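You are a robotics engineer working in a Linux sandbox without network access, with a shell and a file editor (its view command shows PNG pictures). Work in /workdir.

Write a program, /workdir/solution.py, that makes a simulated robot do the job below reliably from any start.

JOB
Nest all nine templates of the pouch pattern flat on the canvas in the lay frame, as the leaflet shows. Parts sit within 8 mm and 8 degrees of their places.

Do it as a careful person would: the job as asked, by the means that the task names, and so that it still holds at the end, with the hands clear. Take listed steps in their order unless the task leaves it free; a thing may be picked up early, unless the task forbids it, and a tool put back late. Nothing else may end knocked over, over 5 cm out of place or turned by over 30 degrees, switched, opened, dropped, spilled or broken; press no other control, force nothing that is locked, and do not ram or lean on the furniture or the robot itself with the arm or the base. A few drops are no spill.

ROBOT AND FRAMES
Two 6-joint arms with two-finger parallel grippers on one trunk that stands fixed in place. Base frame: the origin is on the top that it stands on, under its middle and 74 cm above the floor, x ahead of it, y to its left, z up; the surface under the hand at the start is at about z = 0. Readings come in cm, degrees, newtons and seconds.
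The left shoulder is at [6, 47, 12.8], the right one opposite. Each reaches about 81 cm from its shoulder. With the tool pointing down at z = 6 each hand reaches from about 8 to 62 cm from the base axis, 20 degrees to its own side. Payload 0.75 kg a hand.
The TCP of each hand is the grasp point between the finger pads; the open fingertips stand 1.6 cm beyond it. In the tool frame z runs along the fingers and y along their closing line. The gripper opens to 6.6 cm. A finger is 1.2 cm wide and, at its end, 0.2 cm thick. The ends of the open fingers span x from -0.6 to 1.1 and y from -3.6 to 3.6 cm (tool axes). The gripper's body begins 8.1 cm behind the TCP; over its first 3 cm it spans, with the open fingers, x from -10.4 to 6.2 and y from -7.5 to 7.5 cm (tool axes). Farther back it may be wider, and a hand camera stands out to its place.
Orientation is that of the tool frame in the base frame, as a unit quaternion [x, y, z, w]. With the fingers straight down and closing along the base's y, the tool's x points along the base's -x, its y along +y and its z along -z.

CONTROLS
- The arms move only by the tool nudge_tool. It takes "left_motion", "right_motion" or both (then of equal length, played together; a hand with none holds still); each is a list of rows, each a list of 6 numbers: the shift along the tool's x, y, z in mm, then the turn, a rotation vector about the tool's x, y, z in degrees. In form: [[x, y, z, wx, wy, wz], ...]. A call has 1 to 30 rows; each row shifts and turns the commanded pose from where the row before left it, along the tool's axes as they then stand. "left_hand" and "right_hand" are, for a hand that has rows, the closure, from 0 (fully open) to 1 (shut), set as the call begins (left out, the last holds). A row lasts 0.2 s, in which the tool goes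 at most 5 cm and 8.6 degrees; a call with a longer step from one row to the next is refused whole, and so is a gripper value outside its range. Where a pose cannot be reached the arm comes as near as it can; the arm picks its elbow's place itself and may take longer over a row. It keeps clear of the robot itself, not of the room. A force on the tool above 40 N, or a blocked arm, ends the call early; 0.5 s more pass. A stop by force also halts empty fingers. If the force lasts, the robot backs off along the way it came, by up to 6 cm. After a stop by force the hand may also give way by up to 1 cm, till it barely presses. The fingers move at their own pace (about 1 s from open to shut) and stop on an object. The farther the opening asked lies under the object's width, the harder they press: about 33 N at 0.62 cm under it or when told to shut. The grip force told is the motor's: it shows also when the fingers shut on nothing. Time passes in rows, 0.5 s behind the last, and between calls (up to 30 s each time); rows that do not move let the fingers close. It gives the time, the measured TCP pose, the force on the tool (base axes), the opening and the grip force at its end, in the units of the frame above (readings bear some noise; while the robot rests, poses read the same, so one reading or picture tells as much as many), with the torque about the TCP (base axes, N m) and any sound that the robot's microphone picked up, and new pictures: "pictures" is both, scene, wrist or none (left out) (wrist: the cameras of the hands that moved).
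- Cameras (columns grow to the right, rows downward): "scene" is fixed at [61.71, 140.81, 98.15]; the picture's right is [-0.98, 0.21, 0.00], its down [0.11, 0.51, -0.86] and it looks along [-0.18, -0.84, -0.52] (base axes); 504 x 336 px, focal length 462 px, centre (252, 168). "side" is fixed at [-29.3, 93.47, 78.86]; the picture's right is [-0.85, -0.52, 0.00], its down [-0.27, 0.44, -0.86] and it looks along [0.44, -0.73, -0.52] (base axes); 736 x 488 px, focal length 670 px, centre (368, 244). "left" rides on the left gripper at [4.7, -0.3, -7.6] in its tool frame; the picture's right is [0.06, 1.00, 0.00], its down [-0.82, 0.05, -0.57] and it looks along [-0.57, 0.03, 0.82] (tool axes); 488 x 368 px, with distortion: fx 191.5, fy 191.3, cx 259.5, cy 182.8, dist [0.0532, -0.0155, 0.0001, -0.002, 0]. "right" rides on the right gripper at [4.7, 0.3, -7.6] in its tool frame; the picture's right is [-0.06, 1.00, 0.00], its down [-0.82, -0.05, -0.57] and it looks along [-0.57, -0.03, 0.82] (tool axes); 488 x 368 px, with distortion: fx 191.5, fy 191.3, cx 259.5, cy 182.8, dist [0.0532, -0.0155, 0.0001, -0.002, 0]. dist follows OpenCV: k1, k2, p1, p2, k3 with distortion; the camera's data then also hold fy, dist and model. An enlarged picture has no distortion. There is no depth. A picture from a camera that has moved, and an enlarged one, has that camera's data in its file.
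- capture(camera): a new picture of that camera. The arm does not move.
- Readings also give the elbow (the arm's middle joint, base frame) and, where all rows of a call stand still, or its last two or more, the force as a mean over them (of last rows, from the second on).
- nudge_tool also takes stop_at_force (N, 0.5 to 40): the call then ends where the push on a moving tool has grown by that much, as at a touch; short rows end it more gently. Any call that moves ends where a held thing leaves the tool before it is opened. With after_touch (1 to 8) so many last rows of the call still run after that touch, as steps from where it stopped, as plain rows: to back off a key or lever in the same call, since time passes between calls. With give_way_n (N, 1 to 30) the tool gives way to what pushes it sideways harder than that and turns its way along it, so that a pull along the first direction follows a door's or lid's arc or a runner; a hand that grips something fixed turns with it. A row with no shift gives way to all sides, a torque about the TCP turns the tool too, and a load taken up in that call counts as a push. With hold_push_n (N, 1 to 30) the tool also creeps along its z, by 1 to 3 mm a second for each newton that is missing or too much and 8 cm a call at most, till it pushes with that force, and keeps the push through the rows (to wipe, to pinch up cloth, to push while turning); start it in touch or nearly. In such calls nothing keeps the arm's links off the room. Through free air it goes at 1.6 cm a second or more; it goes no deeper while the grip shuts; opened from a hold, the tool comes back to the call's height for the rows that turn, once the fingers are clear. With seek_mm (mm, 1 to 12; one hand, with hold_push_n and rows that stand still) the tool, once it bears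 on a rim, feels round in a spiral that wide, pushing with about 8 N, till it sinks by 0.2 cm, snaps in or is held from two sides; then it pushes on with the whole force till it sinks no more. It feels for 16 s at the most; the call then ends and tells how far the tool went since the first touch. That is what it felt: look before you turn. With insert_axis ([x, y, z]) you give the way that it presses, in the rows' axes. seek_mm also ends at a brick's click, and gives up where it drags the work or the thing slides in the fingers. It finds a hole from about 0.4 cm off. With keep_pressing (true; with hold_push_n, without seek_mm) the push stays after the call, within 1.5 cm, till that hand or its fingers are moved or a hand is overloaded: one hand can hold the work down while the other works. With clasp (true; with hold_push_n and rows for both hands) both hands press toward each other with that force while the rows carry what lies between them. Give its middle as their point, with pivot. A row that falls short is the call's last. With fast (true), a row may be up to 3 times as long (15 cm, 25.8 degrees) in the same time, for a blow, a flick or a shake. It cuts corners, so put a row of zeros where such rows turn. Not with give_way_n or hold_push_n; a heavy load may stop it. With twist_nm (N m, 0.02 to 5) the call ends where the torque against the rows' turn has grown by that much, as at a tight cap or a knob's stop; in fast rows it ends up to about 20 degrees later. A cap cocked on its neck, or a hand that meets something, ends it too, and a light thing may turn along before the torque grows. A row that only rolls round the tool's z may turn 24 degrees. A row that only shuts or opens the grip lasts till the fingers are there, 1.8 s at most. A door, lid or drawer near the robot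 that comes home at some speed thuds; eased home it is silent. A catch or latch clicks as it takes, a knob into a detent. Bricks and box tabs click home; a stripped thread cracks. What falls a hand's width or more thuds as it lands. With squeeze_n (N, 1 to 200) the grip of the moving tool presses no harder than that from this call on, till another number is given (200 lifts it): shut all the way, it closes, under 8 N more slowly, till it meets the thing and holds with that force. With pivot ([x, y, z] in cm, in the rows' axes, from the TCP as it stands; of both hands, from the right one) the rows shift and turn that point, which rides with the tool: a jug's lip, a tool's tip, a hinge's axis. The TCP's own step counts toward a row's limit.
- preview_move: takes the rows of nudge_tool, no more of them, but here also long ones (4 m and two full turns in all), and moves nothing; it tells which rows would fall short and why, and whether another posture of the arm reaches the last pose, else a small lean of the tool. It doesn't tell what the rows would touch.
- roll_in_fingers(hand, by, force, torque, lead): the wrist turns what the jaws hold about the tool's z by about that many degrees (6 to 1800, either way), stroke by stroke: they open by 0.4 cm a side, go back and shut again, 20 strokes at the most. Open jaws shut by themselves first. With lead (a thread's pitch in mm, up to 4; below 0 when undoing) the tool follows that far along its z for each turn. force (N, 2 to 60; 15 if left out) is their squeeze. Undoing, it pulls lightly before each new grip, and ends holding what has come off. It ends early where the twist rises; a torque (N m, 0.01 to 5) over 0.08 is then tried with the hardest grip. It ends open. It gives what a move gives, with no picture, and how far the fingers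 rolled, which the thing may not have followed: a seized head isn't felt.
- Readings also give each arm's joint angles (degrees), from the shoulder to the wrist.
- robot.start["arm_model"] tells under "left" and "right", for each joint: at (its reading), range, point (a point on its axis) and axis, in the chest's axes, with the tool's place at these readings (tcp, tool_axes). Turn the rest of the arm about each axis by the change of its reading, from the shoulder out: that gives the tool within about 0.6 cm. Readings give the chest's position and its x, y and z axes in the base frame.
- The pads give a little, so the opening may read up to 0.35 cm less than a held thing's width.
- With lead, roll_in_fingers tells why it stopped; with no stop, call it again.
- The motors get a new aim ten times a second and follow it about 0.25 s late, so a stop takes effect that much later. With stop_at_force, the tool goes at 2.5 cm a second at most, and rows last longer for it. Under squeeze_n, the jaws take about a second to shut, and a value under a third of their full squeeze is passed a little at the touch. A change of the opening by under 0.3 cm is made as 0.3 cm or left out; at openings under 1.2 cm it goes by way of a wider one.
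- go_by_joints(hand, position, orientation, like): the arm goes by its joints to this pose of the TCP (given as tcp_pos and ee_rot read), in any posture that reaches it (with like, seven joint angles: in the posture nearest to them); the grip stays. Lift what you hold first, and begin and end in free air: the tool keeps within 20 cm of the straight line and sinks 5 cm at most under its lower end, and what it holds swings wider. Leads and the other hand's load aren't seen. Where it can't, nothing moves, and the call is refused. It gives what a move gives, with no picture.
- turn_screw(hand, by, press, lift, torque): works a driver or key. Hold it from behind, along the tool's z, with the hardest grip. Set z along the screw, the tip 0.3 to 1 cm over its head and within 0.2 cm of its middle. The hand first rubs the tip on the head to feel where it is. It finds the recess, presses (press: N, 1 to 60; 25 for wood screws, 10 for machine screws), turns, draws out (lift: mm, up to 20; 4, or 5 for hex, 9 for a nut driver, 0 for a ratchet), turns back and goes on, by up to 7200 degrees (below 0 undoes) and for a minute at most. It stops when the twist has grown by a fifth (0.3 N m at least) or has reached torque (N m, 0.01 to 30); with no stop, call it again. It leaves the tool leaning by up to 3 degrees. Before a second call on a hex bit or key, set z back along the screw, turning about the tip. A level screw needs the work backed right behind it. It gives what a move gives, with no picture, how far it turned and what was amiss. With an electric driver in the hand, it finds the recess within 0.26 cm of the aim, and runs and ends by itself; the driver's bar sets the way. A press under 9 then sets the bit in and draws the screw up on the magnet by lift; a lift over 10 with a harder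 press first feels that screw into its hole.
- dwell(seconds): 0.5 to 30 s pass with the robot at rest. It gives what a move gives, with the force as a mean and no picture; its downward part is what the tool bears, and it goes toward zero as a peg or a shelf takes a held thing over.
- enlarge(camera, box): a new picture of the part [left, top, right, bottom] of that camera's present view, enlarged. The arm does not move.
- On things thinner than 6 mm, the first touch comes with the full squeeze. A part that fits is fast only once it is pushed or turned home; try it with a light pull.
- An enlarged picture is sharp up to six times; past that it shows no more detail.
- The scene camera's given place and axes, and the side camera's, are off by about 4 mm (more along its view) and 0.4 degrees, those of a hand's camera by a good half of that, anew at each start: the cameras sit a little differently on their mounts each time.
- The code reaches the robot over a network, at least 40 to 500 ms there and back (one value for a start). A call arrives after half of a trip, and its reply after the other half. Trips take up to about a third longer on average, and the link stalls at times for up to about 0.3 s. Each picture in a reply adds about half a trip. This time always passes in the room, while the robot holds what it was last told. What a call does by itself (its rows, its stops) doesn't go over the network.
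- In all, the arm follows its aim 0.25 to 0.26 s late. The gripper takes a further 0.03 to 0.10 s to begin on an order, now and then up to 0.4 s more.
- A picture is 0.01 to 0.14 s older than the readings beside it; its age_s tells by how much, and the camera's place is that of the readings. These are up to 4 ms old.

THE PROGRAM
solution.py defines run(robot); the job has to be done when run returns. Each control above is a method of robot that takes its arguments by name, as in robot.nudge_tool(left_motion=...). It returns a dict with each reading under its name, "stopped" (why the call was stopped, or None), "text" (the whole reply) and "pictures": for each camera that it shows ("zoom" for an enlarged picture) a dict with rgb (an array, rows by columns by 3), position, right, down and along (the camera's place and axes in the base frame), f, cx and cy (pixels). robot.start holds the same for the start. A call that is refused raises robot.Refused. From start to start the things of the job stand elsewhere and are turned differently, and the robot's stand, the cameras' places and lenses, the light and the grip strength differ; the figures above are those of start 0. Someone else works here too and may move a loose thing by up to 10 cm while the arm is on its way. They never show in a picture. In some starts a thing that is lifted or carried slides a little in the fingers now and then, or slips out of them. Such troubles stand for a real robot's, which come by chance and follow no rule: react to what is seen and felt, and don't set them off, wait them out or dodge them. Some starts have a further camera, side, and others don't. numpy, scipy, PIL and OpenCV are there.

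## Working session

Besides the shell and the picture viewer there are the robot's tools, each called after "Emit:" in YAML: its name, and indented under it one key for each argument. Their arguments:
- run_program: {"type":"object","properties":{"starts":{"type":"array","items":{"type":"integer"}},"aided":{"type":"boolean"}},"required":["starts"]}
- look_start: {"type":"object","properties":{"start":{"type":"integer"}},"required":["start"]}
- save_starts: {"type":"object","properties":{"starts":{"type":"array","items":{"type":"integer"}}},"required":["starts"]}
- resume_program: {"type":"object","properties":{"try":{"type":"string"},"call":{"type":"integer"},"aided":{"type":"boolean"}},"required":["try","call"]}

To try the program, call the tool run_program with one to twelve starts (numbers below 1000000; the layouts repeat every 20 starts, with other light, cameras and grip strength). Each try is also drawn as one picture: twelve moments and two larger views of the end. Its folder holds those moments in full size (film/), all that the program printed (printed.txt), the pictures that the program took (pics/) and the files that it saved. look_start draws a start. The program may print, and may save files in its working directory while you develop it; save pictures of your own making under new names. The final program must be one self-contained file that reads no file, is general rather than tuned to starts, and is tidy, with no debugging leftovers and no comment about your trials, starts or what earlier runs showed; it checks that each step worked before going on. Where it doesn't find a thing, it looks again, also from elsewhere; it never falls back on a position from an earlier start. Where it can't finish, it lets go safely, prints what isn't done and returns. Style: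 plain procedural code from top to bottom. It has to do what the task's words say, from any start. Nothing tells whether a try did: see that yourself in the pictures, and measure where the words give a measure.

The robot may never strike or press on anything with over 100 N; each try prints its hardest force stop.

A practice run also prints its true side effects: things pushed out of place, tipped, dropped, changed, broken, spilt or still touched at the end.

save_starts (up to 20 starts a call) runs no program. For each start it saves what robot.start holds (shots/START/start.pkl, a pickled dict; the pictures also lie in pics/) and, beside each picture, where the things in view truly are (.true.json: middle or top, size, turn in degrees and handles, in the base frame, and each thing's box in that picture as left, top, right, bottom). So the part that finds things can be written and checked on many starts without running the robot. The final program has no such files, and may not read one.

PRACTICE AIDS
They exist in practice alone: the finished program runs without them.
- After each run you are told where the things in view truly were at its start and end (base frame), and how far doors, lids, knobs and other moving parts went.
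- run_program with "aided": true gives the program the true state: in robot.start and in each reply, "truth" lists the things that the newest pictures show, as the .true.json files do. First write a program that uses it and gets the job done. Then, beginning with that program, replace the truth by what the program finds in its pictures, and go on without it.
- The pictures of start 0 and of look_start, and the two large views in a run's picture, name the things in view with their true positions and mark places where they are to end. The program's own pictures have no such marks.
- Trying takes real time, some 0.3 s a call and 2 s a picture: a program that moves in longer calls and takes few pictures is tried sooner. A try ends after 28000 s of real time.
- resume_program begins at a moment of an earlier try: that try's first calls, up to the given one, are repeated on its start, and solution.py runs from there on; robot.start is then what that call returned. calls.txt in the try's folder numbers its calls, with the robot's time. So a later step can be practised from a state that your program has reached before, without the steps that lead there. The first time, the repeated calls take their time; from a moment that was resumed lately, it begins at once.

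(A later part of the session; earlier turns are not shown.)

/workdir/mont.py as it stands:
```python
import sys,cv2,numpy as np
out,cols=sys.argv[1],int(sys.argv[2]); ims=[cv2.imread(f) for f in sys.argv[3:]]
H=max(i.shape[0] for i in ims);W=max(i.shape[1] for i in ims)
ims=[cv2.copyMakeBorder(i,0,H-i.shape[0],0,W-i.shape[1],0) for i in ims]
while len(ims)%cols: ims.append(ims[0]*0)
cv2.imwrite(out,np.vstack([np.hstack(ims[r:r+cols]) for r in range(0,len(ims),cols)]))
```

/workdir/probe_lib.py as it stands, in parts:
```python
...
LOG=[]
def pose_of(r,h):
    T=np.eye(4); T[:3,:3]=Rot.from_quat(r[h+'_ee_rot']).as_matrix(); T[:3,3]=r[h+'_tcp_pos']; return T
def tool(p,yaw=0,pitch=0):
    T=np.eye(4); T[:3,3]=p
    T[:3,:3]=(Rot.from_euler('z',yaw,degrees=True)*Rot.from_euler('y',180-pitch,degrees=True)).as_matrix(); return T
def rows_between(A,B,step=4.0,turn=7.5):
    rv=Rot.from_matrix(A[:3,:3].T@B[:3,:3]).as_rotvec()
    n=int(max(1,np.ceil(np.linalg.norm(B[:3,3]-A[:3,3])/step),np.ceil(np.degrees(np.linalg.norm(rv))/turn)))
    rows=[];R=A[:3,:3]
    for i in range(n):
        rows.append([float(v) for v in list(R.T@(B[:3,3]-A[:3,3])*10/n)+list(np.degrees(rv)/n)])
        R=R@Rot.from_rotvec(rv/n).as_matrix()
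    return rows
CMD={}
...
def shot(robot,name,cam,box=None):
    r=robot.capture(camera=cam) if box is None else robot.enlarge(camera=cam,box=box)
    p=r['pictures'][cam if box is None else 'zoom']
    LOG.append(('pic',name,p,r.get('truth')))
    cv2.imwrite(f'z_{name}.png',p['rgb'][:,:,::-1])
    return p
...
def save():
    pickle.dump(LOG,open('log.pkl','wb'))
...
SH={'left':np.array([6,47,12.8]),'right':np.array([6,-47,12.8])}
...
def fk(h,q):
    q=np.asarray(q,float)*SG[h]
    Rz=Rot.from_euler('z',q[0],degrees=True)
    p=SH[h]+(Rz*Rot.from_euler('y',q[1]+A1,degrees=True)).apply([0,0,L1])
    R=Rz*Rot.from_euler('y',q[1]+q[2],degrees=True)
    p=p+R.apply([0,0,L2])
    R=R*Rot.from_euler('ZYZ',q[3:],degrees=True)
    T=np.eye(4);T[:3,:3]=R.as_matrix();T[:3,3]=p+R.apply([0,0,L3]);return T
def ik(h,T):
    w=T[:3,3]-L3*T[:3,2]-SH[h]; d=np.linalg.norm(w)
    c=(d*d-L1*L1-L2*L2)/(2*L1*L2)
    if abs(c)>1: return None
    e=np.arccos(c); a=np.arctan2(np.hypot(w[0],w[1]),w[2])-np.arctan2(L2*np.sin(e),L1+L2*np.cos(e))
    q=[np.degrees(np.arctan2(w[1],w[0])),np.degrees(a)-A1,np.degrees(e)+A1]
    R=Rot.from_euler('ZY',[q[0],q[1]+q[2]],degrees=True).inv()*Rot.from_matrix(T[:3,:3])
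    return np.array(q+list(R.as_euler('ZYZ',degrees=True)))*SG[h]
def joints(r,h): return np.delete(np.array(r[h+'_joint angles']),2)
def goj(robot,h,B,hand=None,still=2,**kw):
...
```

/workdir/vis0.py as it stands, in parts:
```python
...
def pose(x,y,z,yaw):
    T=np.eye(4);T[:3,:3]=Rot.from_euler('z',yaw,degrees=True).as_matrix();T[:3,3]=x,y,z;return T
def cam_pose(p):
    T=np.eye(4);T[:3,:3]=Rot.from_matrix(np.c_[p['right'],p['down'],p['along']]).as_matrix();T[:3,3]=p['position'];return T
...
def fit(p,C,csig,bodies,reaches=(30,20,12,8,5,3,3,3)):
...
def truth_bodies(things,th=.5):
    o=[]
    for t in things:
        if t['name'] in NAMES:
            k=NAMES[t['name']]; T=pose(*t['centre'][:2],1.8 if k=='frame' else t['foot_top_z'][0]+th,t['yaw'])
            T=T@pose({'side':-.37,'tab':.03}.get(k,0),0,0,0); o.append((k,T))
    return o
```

View /workdir/tmp/m.png

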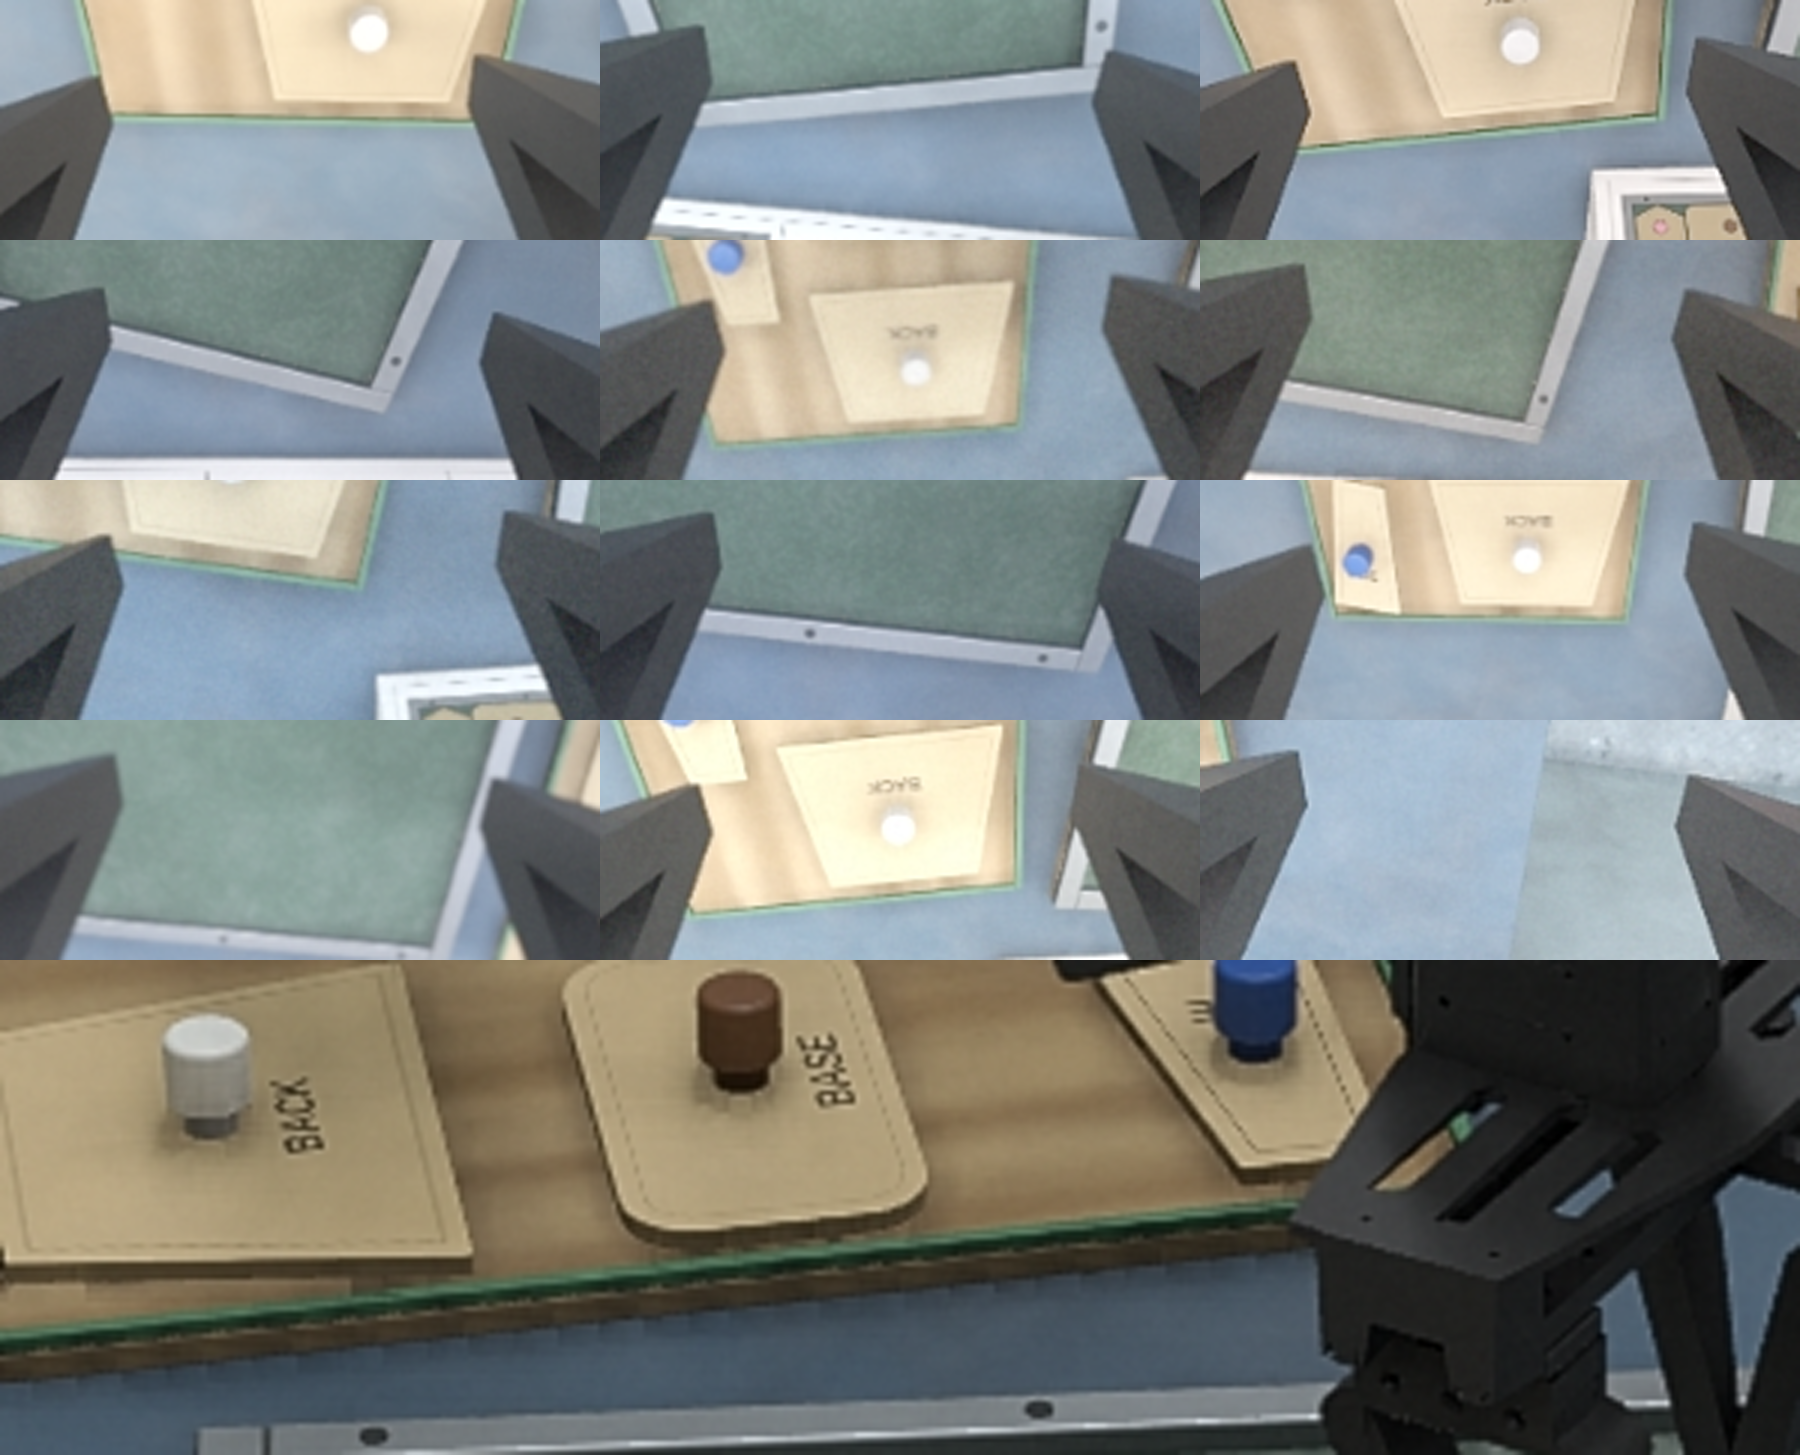

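```bash
cd /workdir; cat > t2.py <<'E'
from vis0 import *
import pickle,json
from probe_lib import pose_of,joints,fk,ik
L=pickle.load(open('runs/004_start0/log.pkl','rb'))
g=[e for e in L if e[0]=='go']
print([l for l in g[2][3]['text'].split('\n') if not l.startswith(('right','chest'))], g[2][3]['stopped'])
print([l for l in g[3][3]['text'].split('\n') if not l.startswith(('right','chest'))][8:], g[3][3]['stopped'])
L=pickle.load(open('runs/005_start0/log.pkl','rb'))
last={}
for e in L:
    if e[0]=='go': last[e[1]]=e[3];h=e[1]
    if e[0]=='pic' and (e[1].endswith('_f') or e[1].startswith('leaf')):
        T=pose_of(last[h],h); M=np.linalg.inv(T)@cam_pose(e[2])
        print(e[1],h,np.round(M[:3,3],2),np.round(Rot.from_matrix(M[:3,:3]).as_euler('xyz',degrees=True),2), np.round(fk(h,joints(last[h],h))[:3,3]-T[:3,3],2))
# pole
def ray(p,u):
    d=p['along']+p['right']*(u[0]-p['cx'])/p['f']+p['down']*(u[1]-p['cy'])/p['f']; return p['position'],d/np.linalg.norm(d)
def tri(*rs):
    A=sum(np.eye(3)-np.outer(d,d) for o,d in rs); b=sum((np.eye(3)-np.outer(d,d))@o for o,d in rs); return np.linalg.solve(A,b)
s=pickle.load(open('shots/0/start.pkl','rb'))['pictures']
print(tri(ray(s['scene'],(338,170)),ray(s['side'],(500,325))), tri(ray(s['scene'],(396,32)),ray(s['side'],(658,38))))
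for i in (1,2,3,6,10,13): 
    s=pickle.load(open(f'shots/{i}/start.pkl','rb'))['pictures']; print(i,s['scene']['position'],s['side']['position'])
E
python3 t2.py
```

```text
['t: 4.4', 'left_tcp_pos: [37.0, -0.18, 18.43]', 'left_ee_rot: [0.001, 0.997, 0.004, 0.077]', 'left_contact_force: [-1.8, 2.9, 0.0]', 'left_ft_torque: [-0.07, -0.01, 0.04]', 'left_opening: 6.59', 'left_finger_force: 0.0', 'left_joint angles: [59.5, 52.4, 0.0, 14.4, -8.3, 108.9, 56.4]', 'left_elbow: [19.9, 23.4, 26.41]', 'left hand out of reach, approached as far as the arm can: row 3 (row 3: the arm is stretched; short by 2.5 cm and 3.0 degrees)', "left joints allow a turn about the tool's z of: [230.0, -120.0]"] None
['left_elbow: [19.9, 23.4, 26.41]', 'left hand out of reach, approached as far as the arm can: row 1 (row 1: the arm is stretched; short by 2.1 cm and 5.0 degrees)', "left joints allow a turn about the tool's z of: [230.0, -110.0]"] None
leaf0 right [ 4.69  0.25 -7.53] [-3.499e+01  7.000e-02  9.333e+01] [-0.02  0.06 -0.02]
leaf1 right [ 4.69  0.25 -7.53] [-3.499e+01  7.000e-02  9.333e+01] [-0.02  0.06 -0.02]
leaf20 right [ 4.69  0.25 -7.53] [-3.500e+01  8.000e-02  9.333e+01] [-0.02  0.06 -0.02]
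leaf21 right [ 4.69  0.25 -7.53] [-3.500e+01  8.000e-02  9.333e+01] [-0.02  0.06 -0.02]
leaf22 right [ 4.69  0.25 -7.53] [-3.500e+01  8.000e-02  9.333e+01] [-0.02  0.06 -0.02]
leaf23 right [ 4.68  0.25 -7.52] [-3.500e+01  8.000e-02  9.334e+01] [-0.02  0.06 -0.02]
body_f right [ 4.64  0.27 -7.51] [-3.506e+01  3.000e-02  9.341e+01] [ 0.05  0.01 -0.02]
sole_f right [ 4.67  0.27 -7.54] [-3.510e+01 -7.000e-02  9.343e+01] [ 0.03  0.01 -0.02]
side1_f right [ 4.67  0.26 -7.51] [-3.506e+01 -8.000e-02  9.339e+01] [-0.01  0.03 -0.03]
side2_f right [ 4.63  0.25 -7.54] [-3.500e+01  7.000e-02  9.341e+01] [ 0.06  0.04 -0.02]
tab_f right [ 4.66  0.24 -7.51] [-3.513e+01 -3.000e-02  9.337e+01] [ 0.02  0.04 -0.06]
face_f left [ 4.74 -0.24 -7.59] [-3.499e+01 -8.000e-02  8.654e+01] [ 0.02 -0.02 -0.06]
flap_f left [ 4.73 -0.23 -7.61] [-3.504e+01 -7.000e-02  8.660e+01] [-0.   -0.04 -0.03]
pocket_f left [ 4.72 -0.29 -7.59] [-3.505e+01  2.000e-02  8.650e+01] [ 0.03 -0.04 -0.03]
gus1_f left [ 4.69 -0.25 -7.61] [-34.96  -0.    86.48] [ 0.06 -0.01 -0.04]
gus2_f left [ 4.71 -0.23 -7.62] [-3.504e+01  4.000e-02  8.655e+01] [ 0.01  0.02 -0.07]
fr0_f left [ 4.7  -0.26 -7.63] [-3.501e+01 -3.000e-02  8.656e+01] [-0.01 -0.06 -0.06]
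fr1_f left [ 4.75 -0.29 -7.6 ] [-3.504e+01 -4.000e-02  8.653e+01] [-0.01 -0.02 -0.07]
fr2_f left [ 4.73 -0.31 -7.63] [-3.508e+01 -3.000e-02  8.649e+01] [-0.   -0.05 -0.04]
fr3_f left [ 4.71 -0.27 -7.63] [-35.07   0.11  86.52] [ 0.03 -0.03 -0.03]
[-0.71610883  2.01203634  6.85343168] [-15.96440465   0.86291201  57.6527146 ]
1 [ 2.65 77.61 80.21] [-59.96 106.66 128.46]
2 [ 60.22 -50.77  83.77] [ -2.94  -9.4  107.31]
3 [-34.03  80.25 108.97] [-11.71  -6.09 143.68]
6 [-15.49 -34.26  92.88] [-10.65  75.11 121.02]
10 [-31.53 -48.93  75.07] [-11.58 105.37 109.54]
13 [61.34 57.59 90.39] [-41.12  86.42 146.62]
```

```bash
cd /workdir; cat > t3.py <<'E'
from vis0 import *
import pickle
from probe_lib import pose_of
res={}
for h in ('left','right'):
  Ms=[np.linalg.inv(pose_of(s,h))@cam_pose(s['pictures'][h]) for s in [pickle.load(open(f'shots/{i}/start.pkl','rb')) for i in range(20)]]
  M=np.eye(4);M[:3,3]=np.mean([m[:3,3] for m in Ms],0);M[:3,:3]=Rot.from_matrix([m[:3,:3] for m in Ms]).mean().as_matrix()
  print(h,np.round(M,4))
  for i in range(20):
    s=pickle.load(open(f'shots/{i}/start.pkl','rb'));p=s['pictures'][h]
    g=cv2.resize(p['rgb'].max(2),None,fx=4,fy=4,interpolation=cv2.INTER_CUBIC)
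    m=cv2.morphologyEx((g<80).astype(np.uint8),cv2.MORPH_OPEN,np.ones((9,9)))
    n,lab=cv2.connectedComponents(m)
    for sg,seed in ((-1,(120,200)),(1,(400,200))):
        k=lab[seed[1]*4,seed[0]*4]
        if k==0: continue
        mm=(lab==k); mm[4*200:]=0; mm[:,:4*140]=0; mm[:,4*380:]=0
        if sg<0: mm[:,1000:]=0
        else: mm[:,:1040]=0
        c=max(cv2.findContours(mm.astype(np.uint8),cv2.RETR_EXTERNAL,cv2.CHAIN_APPROX_NONE)[0],key=len)[:,0]
        a=c[np.argmax(-sg*c[:,0]*.7-c[:,1])]; b=c[np.argmax(-sg*c[:,0]+.1*c[:,1])]
        d=np.linalg.norm(c-a,axis=1); e=c[(abs(d-100)<2)]; e=e[np.argmin(e[:,1])]
        d=np.linalg.norm(c-b,axis=1); f=c[(abs(d-100)<2)]; f=f[np.argmax(f[:,1])]
        u=(np.array([e,a,b,f])+.5)/4
        K=np.array([[p['f'],0,p['cx']],[0,p['fy'],p['cy']],[0,0,1]])
        r=np.c_[cv2.undistortPoints(u[None],K,np.array(p['dist']))[:,0],np.ones(4)]@M[:3,:3].T
        X=M[:3,3]+r*((sg*3.3-M[1,3])/r[:,1])[:,None]
        res.setdefault((h,sg),[]).append((X,r/np.linalg.norm(r,axis=1)[:,None],M[:3,3]))
for k,v in res.items():
    X=np.array([x[0] for x in v]); print(k,len(v)); print(np.round(np.median(X,0),2).tolist(), np.round(np.std(X,0),2).tolist())
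E
python3 t3.py
```

```text
left [[ 0.06   -0.8168 -0.5738  4.7133]
 [ 0.9982  0.0491  0.0345 -0.2837]
 [ 0.     -0.5748  0.8183 -7.595 ]
 [ 0.      0.      0.      1.    ]]
right [[-6.0000e-02 -8.1670e-01 -5.7400e-01  4.6994e+00]
 [ 9.9820e-01 -4.9000e-02 -3.4700e-02  2.8230e-01]
 [ 2.0000e-04 -5.7500e-01  8.1810e-01 -7.5371e+00]
 [ 0.0000e+00  0.0000e+00  0.0000e+00  1.0000e+00]]
('left', -1) 18
[[1.63, -3.3, -0.91], [0.68, -3.3, 1.88], [-0.38, -3.3, 2.14], [-0.62, -3.3, 0.22]] [[2.15, 0.0, 2.49], [20.52, 0.0, 30.89], [22.86, 0.0, 32.84], [1.45, 0.0, 2.23]]
('left', 1) 20
[[1.7, 3.3, -0.82], [0.82, 3.3, 1.42], [-0.2, 3.3, 1.42], [-0.48, 3.3, -0.28]] [[1.48, 0.0, 6.65], [37.51, 0.0, 436.32], [233.29, 0.0, 3851.55], [1.83, 0.0, 6.54]]
('right', -1) 20
[[1.52, -3.3, -0.82], [0.69, -3.3, 1.66], [-0.27, -3.3, 1.62], [-0.55, -3.3, -0.13]] [[0.13, 0.0, 0.2], [0.17, 0.0, 0.35], [0.19, 0.0, 0.36], [0.19, 0.0, 0.27]]
('right', 1) 20
[[1.8, 3.3, -1.09], [1.09, 3.3, 1.09], [-0.07, 3.3, 1.5], [-0.32, 3.3, -0.28]] [[0.76, 0.0, 0.75], [1.26, 0.0, 1.04], [0.45, 0.0, 0.58], [0.38, 0.0, 0.51]]
```

```bash
cd /workdir; cat > exp1.py <<'E'
LAG={h:np.array([[.3,.8,.4,.3,.25,.4],[.3,.5,.6,.3,.25,.4]]) for h in SH}
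NOW={}
def send(robot,h,poses,hand=None,**kw):
    rows=[]
    for B in poses:
        rows+=rows_between(CMD[h],B); CMD[h]=B
    a={h+'_motion':rows}
    if hand is not None: a[h+'_hand']=hand
    r=robot.nudge_tool(**a,**kw); NOW[h]=pose_of(r,h)
    LOG.append(('go',h,CMD[h].copy(),{k:v for k,v in r.items() if k!='pictures'}))
    return r
def settle(robot,h,goal,tries=5,tol=.05):
    qg=ik(h,goal); out=[]
    for k in range(tries):
        q=ik(h,NOW[h]); e=qg-q
        d=NOW[h][:3,3]-goal[:3,3]; out.append(np.round(np.linalg.norm(d)*10,1))
        if np.linalg.norm(d)<tol and abs(e[5])<.4: break
        mid=(LAG[h][1]-LAG[h][0])/2
        act=abs(e)>np.array([.04,.05,.06,.12,.12,.25]); up=(e>0).astype(int); sg=np.sign(e)
        push=np.where(act,qg+sg*LAG[h][up,range(6)],q+mid); rest=np.where(act,qg,q)+mid
        send(robot,h,[fk(h,push)]*3+[fk(h,rest)])
        q2=ik(h,NOW[h]); short=(qg-q2)*sg
        for j in np.where(act)[0]:
            LAG[h][up[j],j]=np.clip(LAG[h][up[j],j]+(.6*short[j] if (q2[j]-q[j])*sg[j]>.04 else .1+.6*min(short[j],.3)),0,2)
    else: out.append(np.round(np.linalg.norm(NOW[h][:3,3]-goal[:3,3])*10,1))
    return out
def run(robot):
    s=robot.start; d=np.radians
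    for h in ('left','right'): CMD[h]=pose_of(s,h)
    tb=truth_bodies(s['truth']['things'] if isinstance(s['truth'],dict) else s['truth'],.4)
    h='left'
    def look(name):
        p=shot(robot,name,h); C=cam_pose(p)
        return p,C
    r=goj(robot,h,tool([36,27,14],0,-10)); NOW[h]=pose_of(r,h)
    p,C=look('hov')
    C2,Ts,dbg,sd=fit(p,C,np.r_[1,1,1,d([4,4,4])],[(k,T,np.r_[.04,.04,0,0,0,d(.4)]) for k,T in tb])
    E=np.linalg.inv(NOW[h])@C2@np.linalg.inv(C)@NOW[h]
    rd=lambda T:T@np.linalg.inv(E)
    P=[T for k,T in tb if k=='flap'][0]; F=[T for k,T in tb if k=='frame'][0]
    G=tool([0,0,1.5],-87-20,10); G[:3,3]-=G[:3,:3]@[.2,0,.5]
    up=lambda T,z:pose(0,0,z,0)@T
    r=goj(robot,h,rd(up(P@G,4)),hand=.45); NOW[h]=pose_of(r,h); print(settle(robot,h,rd(up(P@G,4))))
    look('pre')
    print(settle(robot,h,rd(up(P@G,2)))); print(settle(robot,h,rd(up(P@G,0))))
    look('at')
    r=send(robot,h,[CMD[h]]*6,hand=1); print(r['text'])
    look('shut')
    r=goj(robot,h,rd(up(P@G,6))); look('lift'); shot(robot,'lift_z',h,[130,0,390,200])
    Q=F@pose(9.5,6.7,-.3,0)@pose(0,0,0,90); Q=F@pose(-5,5,-.3,60)
    r=goj(robot,h,rd(up(Q@G,6))); NOW[h]=pose_of(r,h); look('over'); shot(robot,'over_z',h,[130,0,390,200])
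    r=goj(robot,h,rd(up(Q@G,2.5))); NOW[h]=pose_of(r,h)
    rng=np.random.default_rng(0)
    for i in range(24):
        goal=rd(up(Q@G,2.5)); goal[:3,3]+=rng.uniform(-.3,.3,3)
        o=settle(robot,h,goal); print(i,o,np.round(LAG[h],2).tolist())
        shot(robot,f'st{i}_f',h)
    r=goj(robot,h,rd(up(Q@G,1))); NOW[h]=pose_of(r,h)
    for z in (.6,.3,0,-.2,-.4):
        print(z,settle(robot,h,rd(up(Q@G,z)),2)); look(f'dn{z}')
    shot(robot,'dn_z',h,[130,0,390,200])
    r=send(robot,h,[CMD[h]]*4,hand=.5); look('rel')
    r=goj(robot,h,rd(up(Q@G,6))); r=send(robot,h,[CMD[h]]*3,hand=0); look('after'); shot(robot,'after_z',h,[130,0,390,200])
    save()
E
cat probe_lib.py vis0.py exp1.py > solution.py
```

```text
(no output)
```

Emit:
run_program:
  starts: [0]
  aided: true

```text
start 0: the program ran to its end; ended at 191 s after 176 calls; force stops 0; side effects: none; picture: runs/006_start0/film.png
truly, at the start (base frame, cm): lay frame middle [33.5, -0.1, 1.0], turned -8.0 degrees; gusset template middle [35.1, 37.3, 2.1], turned -3.0 degrees; tab template middle [24.8, -35.9, 2.1], turned -1.0 degrees; side template middle [38.4, -37.1, 2.1], turned -91.0 degrees; face panel template middle [44.3, 25.8, 2.1], turned 87.0 degrees; body panel template middle [46.3, -26.7, 2.1], turned -91.0 degrees; side template middle [24.8, -25.0, 2.1], turned -1.0 degrees; flap template middle [33.4, 26.4, 2.1], turned 87.0 degrees; sole panel template middle [35.2, -26.1, 2.1], turned -91.0 degrees; pocket template middle [22.5, 30.1, 2.1], turned -60.0 degrees; pouch fittings board middle [36.5, -30.0, 0.6], turned -91.0 degrees; pouch parts board middle [34.8, 29.8, 0.6], turned -93.0 degrees; pouch leaflet middle [66.0, 7.8, 13.3], turned -93.0 degrees
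truly, at the end (base frame, cm): lay frame middle [33.5, -0.1, 1.0], turned -8.0 degrees; gusset template middle [35.1, 37.3, 2.1], turned -3.0 degrees; tab template middle [24.8, -35.9, 2.1], turned -1.0 degrees; side template middle [38.4, -37.1, 2.1], turned -91.0 degrees; face panel template middle [44.3, 25.8, 2.1], turned 87.0 degrees; body panel template middle [46.3, -26.7, 2.1], turned -91.0 degrees; side template middle [24.8, -25.0, 2.1], turned -1.0 degrees; flap template middle [29.1, 5.4, 2.9], turned 52.0 degrees; sole panel template middle [35.2, -26.1, 2.1], turned -91.0 degrees; pocket template middle [22.5, 30.1, 2.1], turned -60.0 degrees; pouch fittings board middle [36.5, -30.0, 0.6], turned -91.0 degrees; pouch parts board middle [34.8, 29.8, 0.6], turned -93.0 degrees; pouch leaflet middle [66.0, 7.8, 13.3], turned -93.0 degrees
(4.4), np.float64(1.8), np.float64(1.3), np.float64(0.7), np.float64(2.0), np.float64(1.7)] [[0.22, 0.88, 0.34, 0.39, 0.64, 0.32], [0.43, 0.57, 0.35, 0.0, 0.0, 0.82]]
14 [np.float64(1.3), np.float64(1.9), np.float64(1.2), np.float64(0.8), np.float64(0.4)] [[0.33, 0.74, 0.35, 0.39, 0.64, 0.32], [0.54, 0.52, 0.23, 0.28, 0.23, 0.82]]
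15 [np.float64(2.5), np.float64(1.0), np.float64(1.4), np.float64(1.8), np.float64(2.0), np.float64(2.0)] [[0.27, 0.94, 0.24, 0.33, 0.64, 0.34], [0.34, 0.4, 0.34, 0.0, 0.27, 0.82]]
16 [np.float64(5.3), np.float64(1.3), np.float64(1.6), np.float64(1.6), np.float64(1.5), np.float64(1.1)] [[0.44, 0.93, 0.25, 0.33, 0.25, 0.29], [0.36, 0.52, 0.28, 0.0, 0.0, 0.76]]
17 [np.float64(4.9), np.float64(2.3), np.float64(0.7), np.float64(0.6), np.float64(0.7), np.float64(0.9)] [[0.31, 0.93, 0.25, 0.17, 0.49, 0.57], [0.43, 0.52, 0.3, 0.28, 0.0, 0.64]]
18 [np.float64(5.9), np.float64(2.8), np.float64(1.0), np.float64(0.8), np.float64(1.7), np.float64(1.4)] [[0.29, 0.91, 0.33, 0.12, 0.52, 0.44], [0.29, 0.62, 0.3, 0.12, 0.04, 0.53]]
19 [np.float64(4.8), np.float64(1.6), np.float64(1.1), np.float64(1.8), np.float64(0.8), np.float64(0.4)] [[0.22, 0.88, 0.65, 0.2, 0.45, 0.0], [0.36, 0.55, 0.3, 0.12, 0.21, 0.41]]
20 [np.float64(2.4), np.float64(0.9), np.float64(1.5), np.float64(0.8), np.float64(0.7), np.float64(1.8)] [[0.22, 0.87, 0.81, 0.1, 0.42, 0.0], [0.35, 0.72, 0.41, 0.07, 0.18, 0.31]]
21 [np.float64(3.1), np.float64(1.5), np.float64(2.2), np.float64(2.7), np.float64(1.3), np.float64(1.7)] [[0.31, 0.83, 0.72, 0.1, 0.23, 0.16], [0.44, 0.65, 0.48, 0.11, 0.0, 0.31]]
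22 [np.float64(3.4), np.float64(3.2), np.float64(0.7), np.float64(0.5), np.float64(0.6), np.float64(0.1)] [[0.43, 0.7, 0.67, 0.09, 0.65, 0.14], [0.3, 0.71, 0.54, 0.16, 0.0, 0.31]]
23 [np.float64(3.8), np.float64(0.7), np.float64(0.3)] [[0.48, 0.74, 0.62, 0.09, 0.65, 0.14], [0.22, 0.71, 0.56, 0.33, 0.0, 0.31]]
left t 172.3 cmd [29.23  5.09  4.51] err [-0.1  -0.27  0.57] dq [ 0.3 -0.6 -0.1 -0.1 -0.1 -0.1] F [0.3, -1.5, 1.3] q [61. 24. 93. -1. 52. 11.] None 1.64
0.6 [np.float64(10.1), np.float64(0.9), np.float64(2.5)]
0.3 [np.float64(4.5), np.float64(1.7), np.float64(1.7)]
0 [np.float64(4.5), np.float64(4.0), np.float64(3.8)]
-0.2 [np.float64(5.7), np.float64(5.5), np.float64(5.5)]
-0.4 [np.float64(7.4), np.float64(7.2), np.float64(7.2)]
left t 189.6 cmd [29.23  5.09  9.51] err [-0.28  0.32 -0.96] dq [ 0.1  0.7  0.9  0.1 -0.3 -0. ] F [-0.6, -0.3, -2.6] q [61. 20. 89. -1. 61. 11.] None 3.35
```

```bash
cd /workdir; sed 's/np.float64//g; s/[()]//g' runs/006_start0/printed.txt | cut -c1-150 | grep -v '^right\|^chest' | head -40; cd runs/006_start0; python3 ../../mont.py ../../tmp/m.png 4 z_pre.png z_at.png z_shut.png z_lift.png z_lift_z.png z_over.png z_over_z.png z_st0_f.png z_dn0.png z_dn_z.png z_rel.png z_after_z.png
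```

```text
left t 2.6 cmd [36. 27. 14.] err [ 0.26 -0.31 -0.23] dq [-0.1  1.2 -1.   0.5  0.3 -0.3] F [5.1, -4.7, -0.1] q [31.  8. 98.  5. 83. 30.] None 6.59
left t 4.5 cmd [33.65 26.02  7.11] err [ 0.13 -0.01 -0.02] dq [-0.6  0.5 -0.5  1.2  0.2 -0.8] F [4.3, -3.8, -0.7] q [ 39.  -0. 123.  -4.  48.  26.] No
[1.3, 1.9, 2.0, 1.4, 1.0, 1.5]
[21.1, 2.8, 0.8, 0.7, 0.8, 2.3]
[21.3, 1.1, 1.0, 0.7, 0.6, 0.9]
t: 27.2
left_tcp_pos: [33.66, 26.08, 3.13]
left_ee_rot: [0.138, 0.986, -0.021, 0.089]
left_contact_force: [1.9, 0.3, -0.7]
left_mean force: [0.96, -0.35, -0.16]
left_ft_torque: [0.02, 0.06, -0.02]
left_opening: 1.64
left_finger_force: 33.6
left_joint angles: [38.9, 4.7, 0.0, 125.8, -5.0, 39.7, 26.5]
left_elbow: [12.5, 41.71, 42.21]
left joints allow a turn about the tool's z of: [200.0, -150.0]
left t 28.6 cmd [33.65 26.02  9.11] err [-0.25  0.04 -0.69] dq [-0.   0.9  0.4  0.4 -0.3  0.1] F [0.0, -0.1, -3.6] q [ 39.  -2. 121.  -4.  52.  25.] N
left t 30.9 cmd [29.23  5.09  9.51] err [-0.11  0.3   0.15] dq [-0.1 -0.4  0.5  0.2  0.1  0.2] F [-2.0, 5.6, -1.1] q [61. 20. 89. -1. 61. 11.] None 1.
left t 32.3 cmd [29.23  5.09  6.01] err [ 0.13 -0.19  0.78] dq [-0.1 -0.4 -0.8  0.2  0.6  0.1] F [1.3, -0.6, 2.5] q [61. 23. 92. -1. 55. 11.] None 1.6
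0 [10.6, 0.4] [[0.16, 0.46, 0.56, 1.33, 0.33, 0.07], [0.35, 0.42, 0.58, 0.01, 0.06, 1.18]]
1 [7.5, 4.5, 1.1, 0.9, 1.3, 1.1] [[0.34, 0.75, 0.54, 1.33, 0.27, 0.17], [0.39, 0.42, 0.48, 0.55, 0.0, 1.18]]
2 [4.3, 2.5, 0.8, 2.0, 1.7, 2.0] [[0.27, 0.72, 0.4, 1.33, 0.02, 0.03], [0.32, 0.67, 0.33, 0.52, 0.0, 1.18]]
3 [3.9, 0.2] [[0.32, 0.72, 0.4, 1.33, 0.02, 0.19], [0.32, 0.65, 0.47, 0.62, 0.0, 1.18]]
4 [6.3, 2.8, 0.8, 1.5, 3.3, 0.5] [[0.34, 1.01, 0.39, 1.33, 0.5, 0.21], [0.44, 0.64, 0.62, 0.58, 0.0, 1.18]]
5 [6.3, 1.6, 1.5, 1.7, 2.1, 3.0] [[0.31, 0.92, 0.26, 1.33, 0.22, 0.37], [0.22, 0.57, 0.55, 0.63, 0.0, 1.18]]
6 [6.0, 2.5, 1.4, 2.8, 3.8, 0.6] [[0.31, 0.92, 0.46, 0.91, 0.23, 0.43], [0.23, 0.7, 0.3, 0.49, 0.0, 1.18]]
7 [4.1, 1.8, 2.7, 0.4] [[0.31, 0.77, 0.43, 0.42, 0.27, 0.64], [0.23, 0.65, 0.21, 0.4, 0.0, 1.18]]
8 [4.0, 1.7, 0.7, 0.4] [[0.43, 0.77, 0.46, 0.42, 0.23, 0.63], [0.23, 0.61, 0.21, 0.35, 0.0, 1.18]]
9 [3.7, 0.3] [[0.37, 0.77, 0.46, 0.42, 0.51, 0.49], [0.23, 0.5, 0.49, 0.35, 0.0, 1.18]]
10 [4.1, 1.1, 0.8, 1.1, 0.8, 0.4] [[0.37, 0.77, 0.46, 0.12, 0.37, 0.32], [0.24, 0.51, 0.5, 0.11, 0.0, 0.56]]
11 [1.0, 1.6, 2.7, 1.3, 2.1, 1.3] [[0.31, 0.76, 0.36, 0.3, 0.65, 0.32], [0.34, 0.67, 0.28, 0.11, 0.0, 0.56]]
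12 [4.0, 0.9, 0.8, 1.2, 1.5, 0.2] [[0.3, 0.75, 0.36, 0.4, 0.59, 0.32], [0.38, 0.66, 0.34, 0.1, 0.0, 0.56]]
13 [4.4, 1.8, 1.3, 0.7, 2.0, 1.7] [[0.22, 0.88, 0.34, 0.39, 0.64, 0.32], [0.43, 0.57, 0.35, 0.0, 0.0, 0.82]]
14 [1.3, 1.9, 1.2, 0.8, 0.4] [[0.33, 0.74, 0.35, 0.39, 0.64, 0.32], [0.54, 0.52, 0.23, 0.28, 0.23, 0.82]]
15 [2.5, 1.0, 1.4, 1.8, 2.0, 2.0] [[0.27, 0.94, 0.24, 0.33, 0.64, 0.34], [0.34, 0.4, 0.34, 0.0, 0.27, 0.82]]
16 [5.3, 1.3, 1.6, 1.6, 1.5, 1.1] [[0.44, 0.93, 0.25, 0.33, 0.25, 0.29], [0.36, 0.52, 0.28, 0.0, 0.0, 0.76]]
17 [4.9, 2.3, 0.7, 0.6, 0.7, 0.9] [[0.31, 0.93, 0.25, 0.17, 0.49, 0.57], [0.43, 0.52, 0.3, 0.28, 0.0, 0.64]]
18 [5.9, 2.8, 1.0, 0.8, 1.7, 1.4] [[0.29, 0.91, 0.33, 0.12, 0.52, 0.44], [0.29, 0.62, 0.3, 0.12, 0.04, 0.53]]
19 [4.8, 1.6, 1.1, 1.8, 0.8, 0.4] [[0.22, 0.88, 0.65, 0.2, 0.45, 0.0], [0.36, 0.55, 0.3, 0.12, 0.21, 0.41]]
20 [2.4, 0.9, 1.5, 0.8, 0.7, 1.8] [[0.22, 0.87, 0.81, 0.1, 0.42, 0.0], [0.35, 0.72, 0.41, 0.07, 0.18, 0.31]]
```

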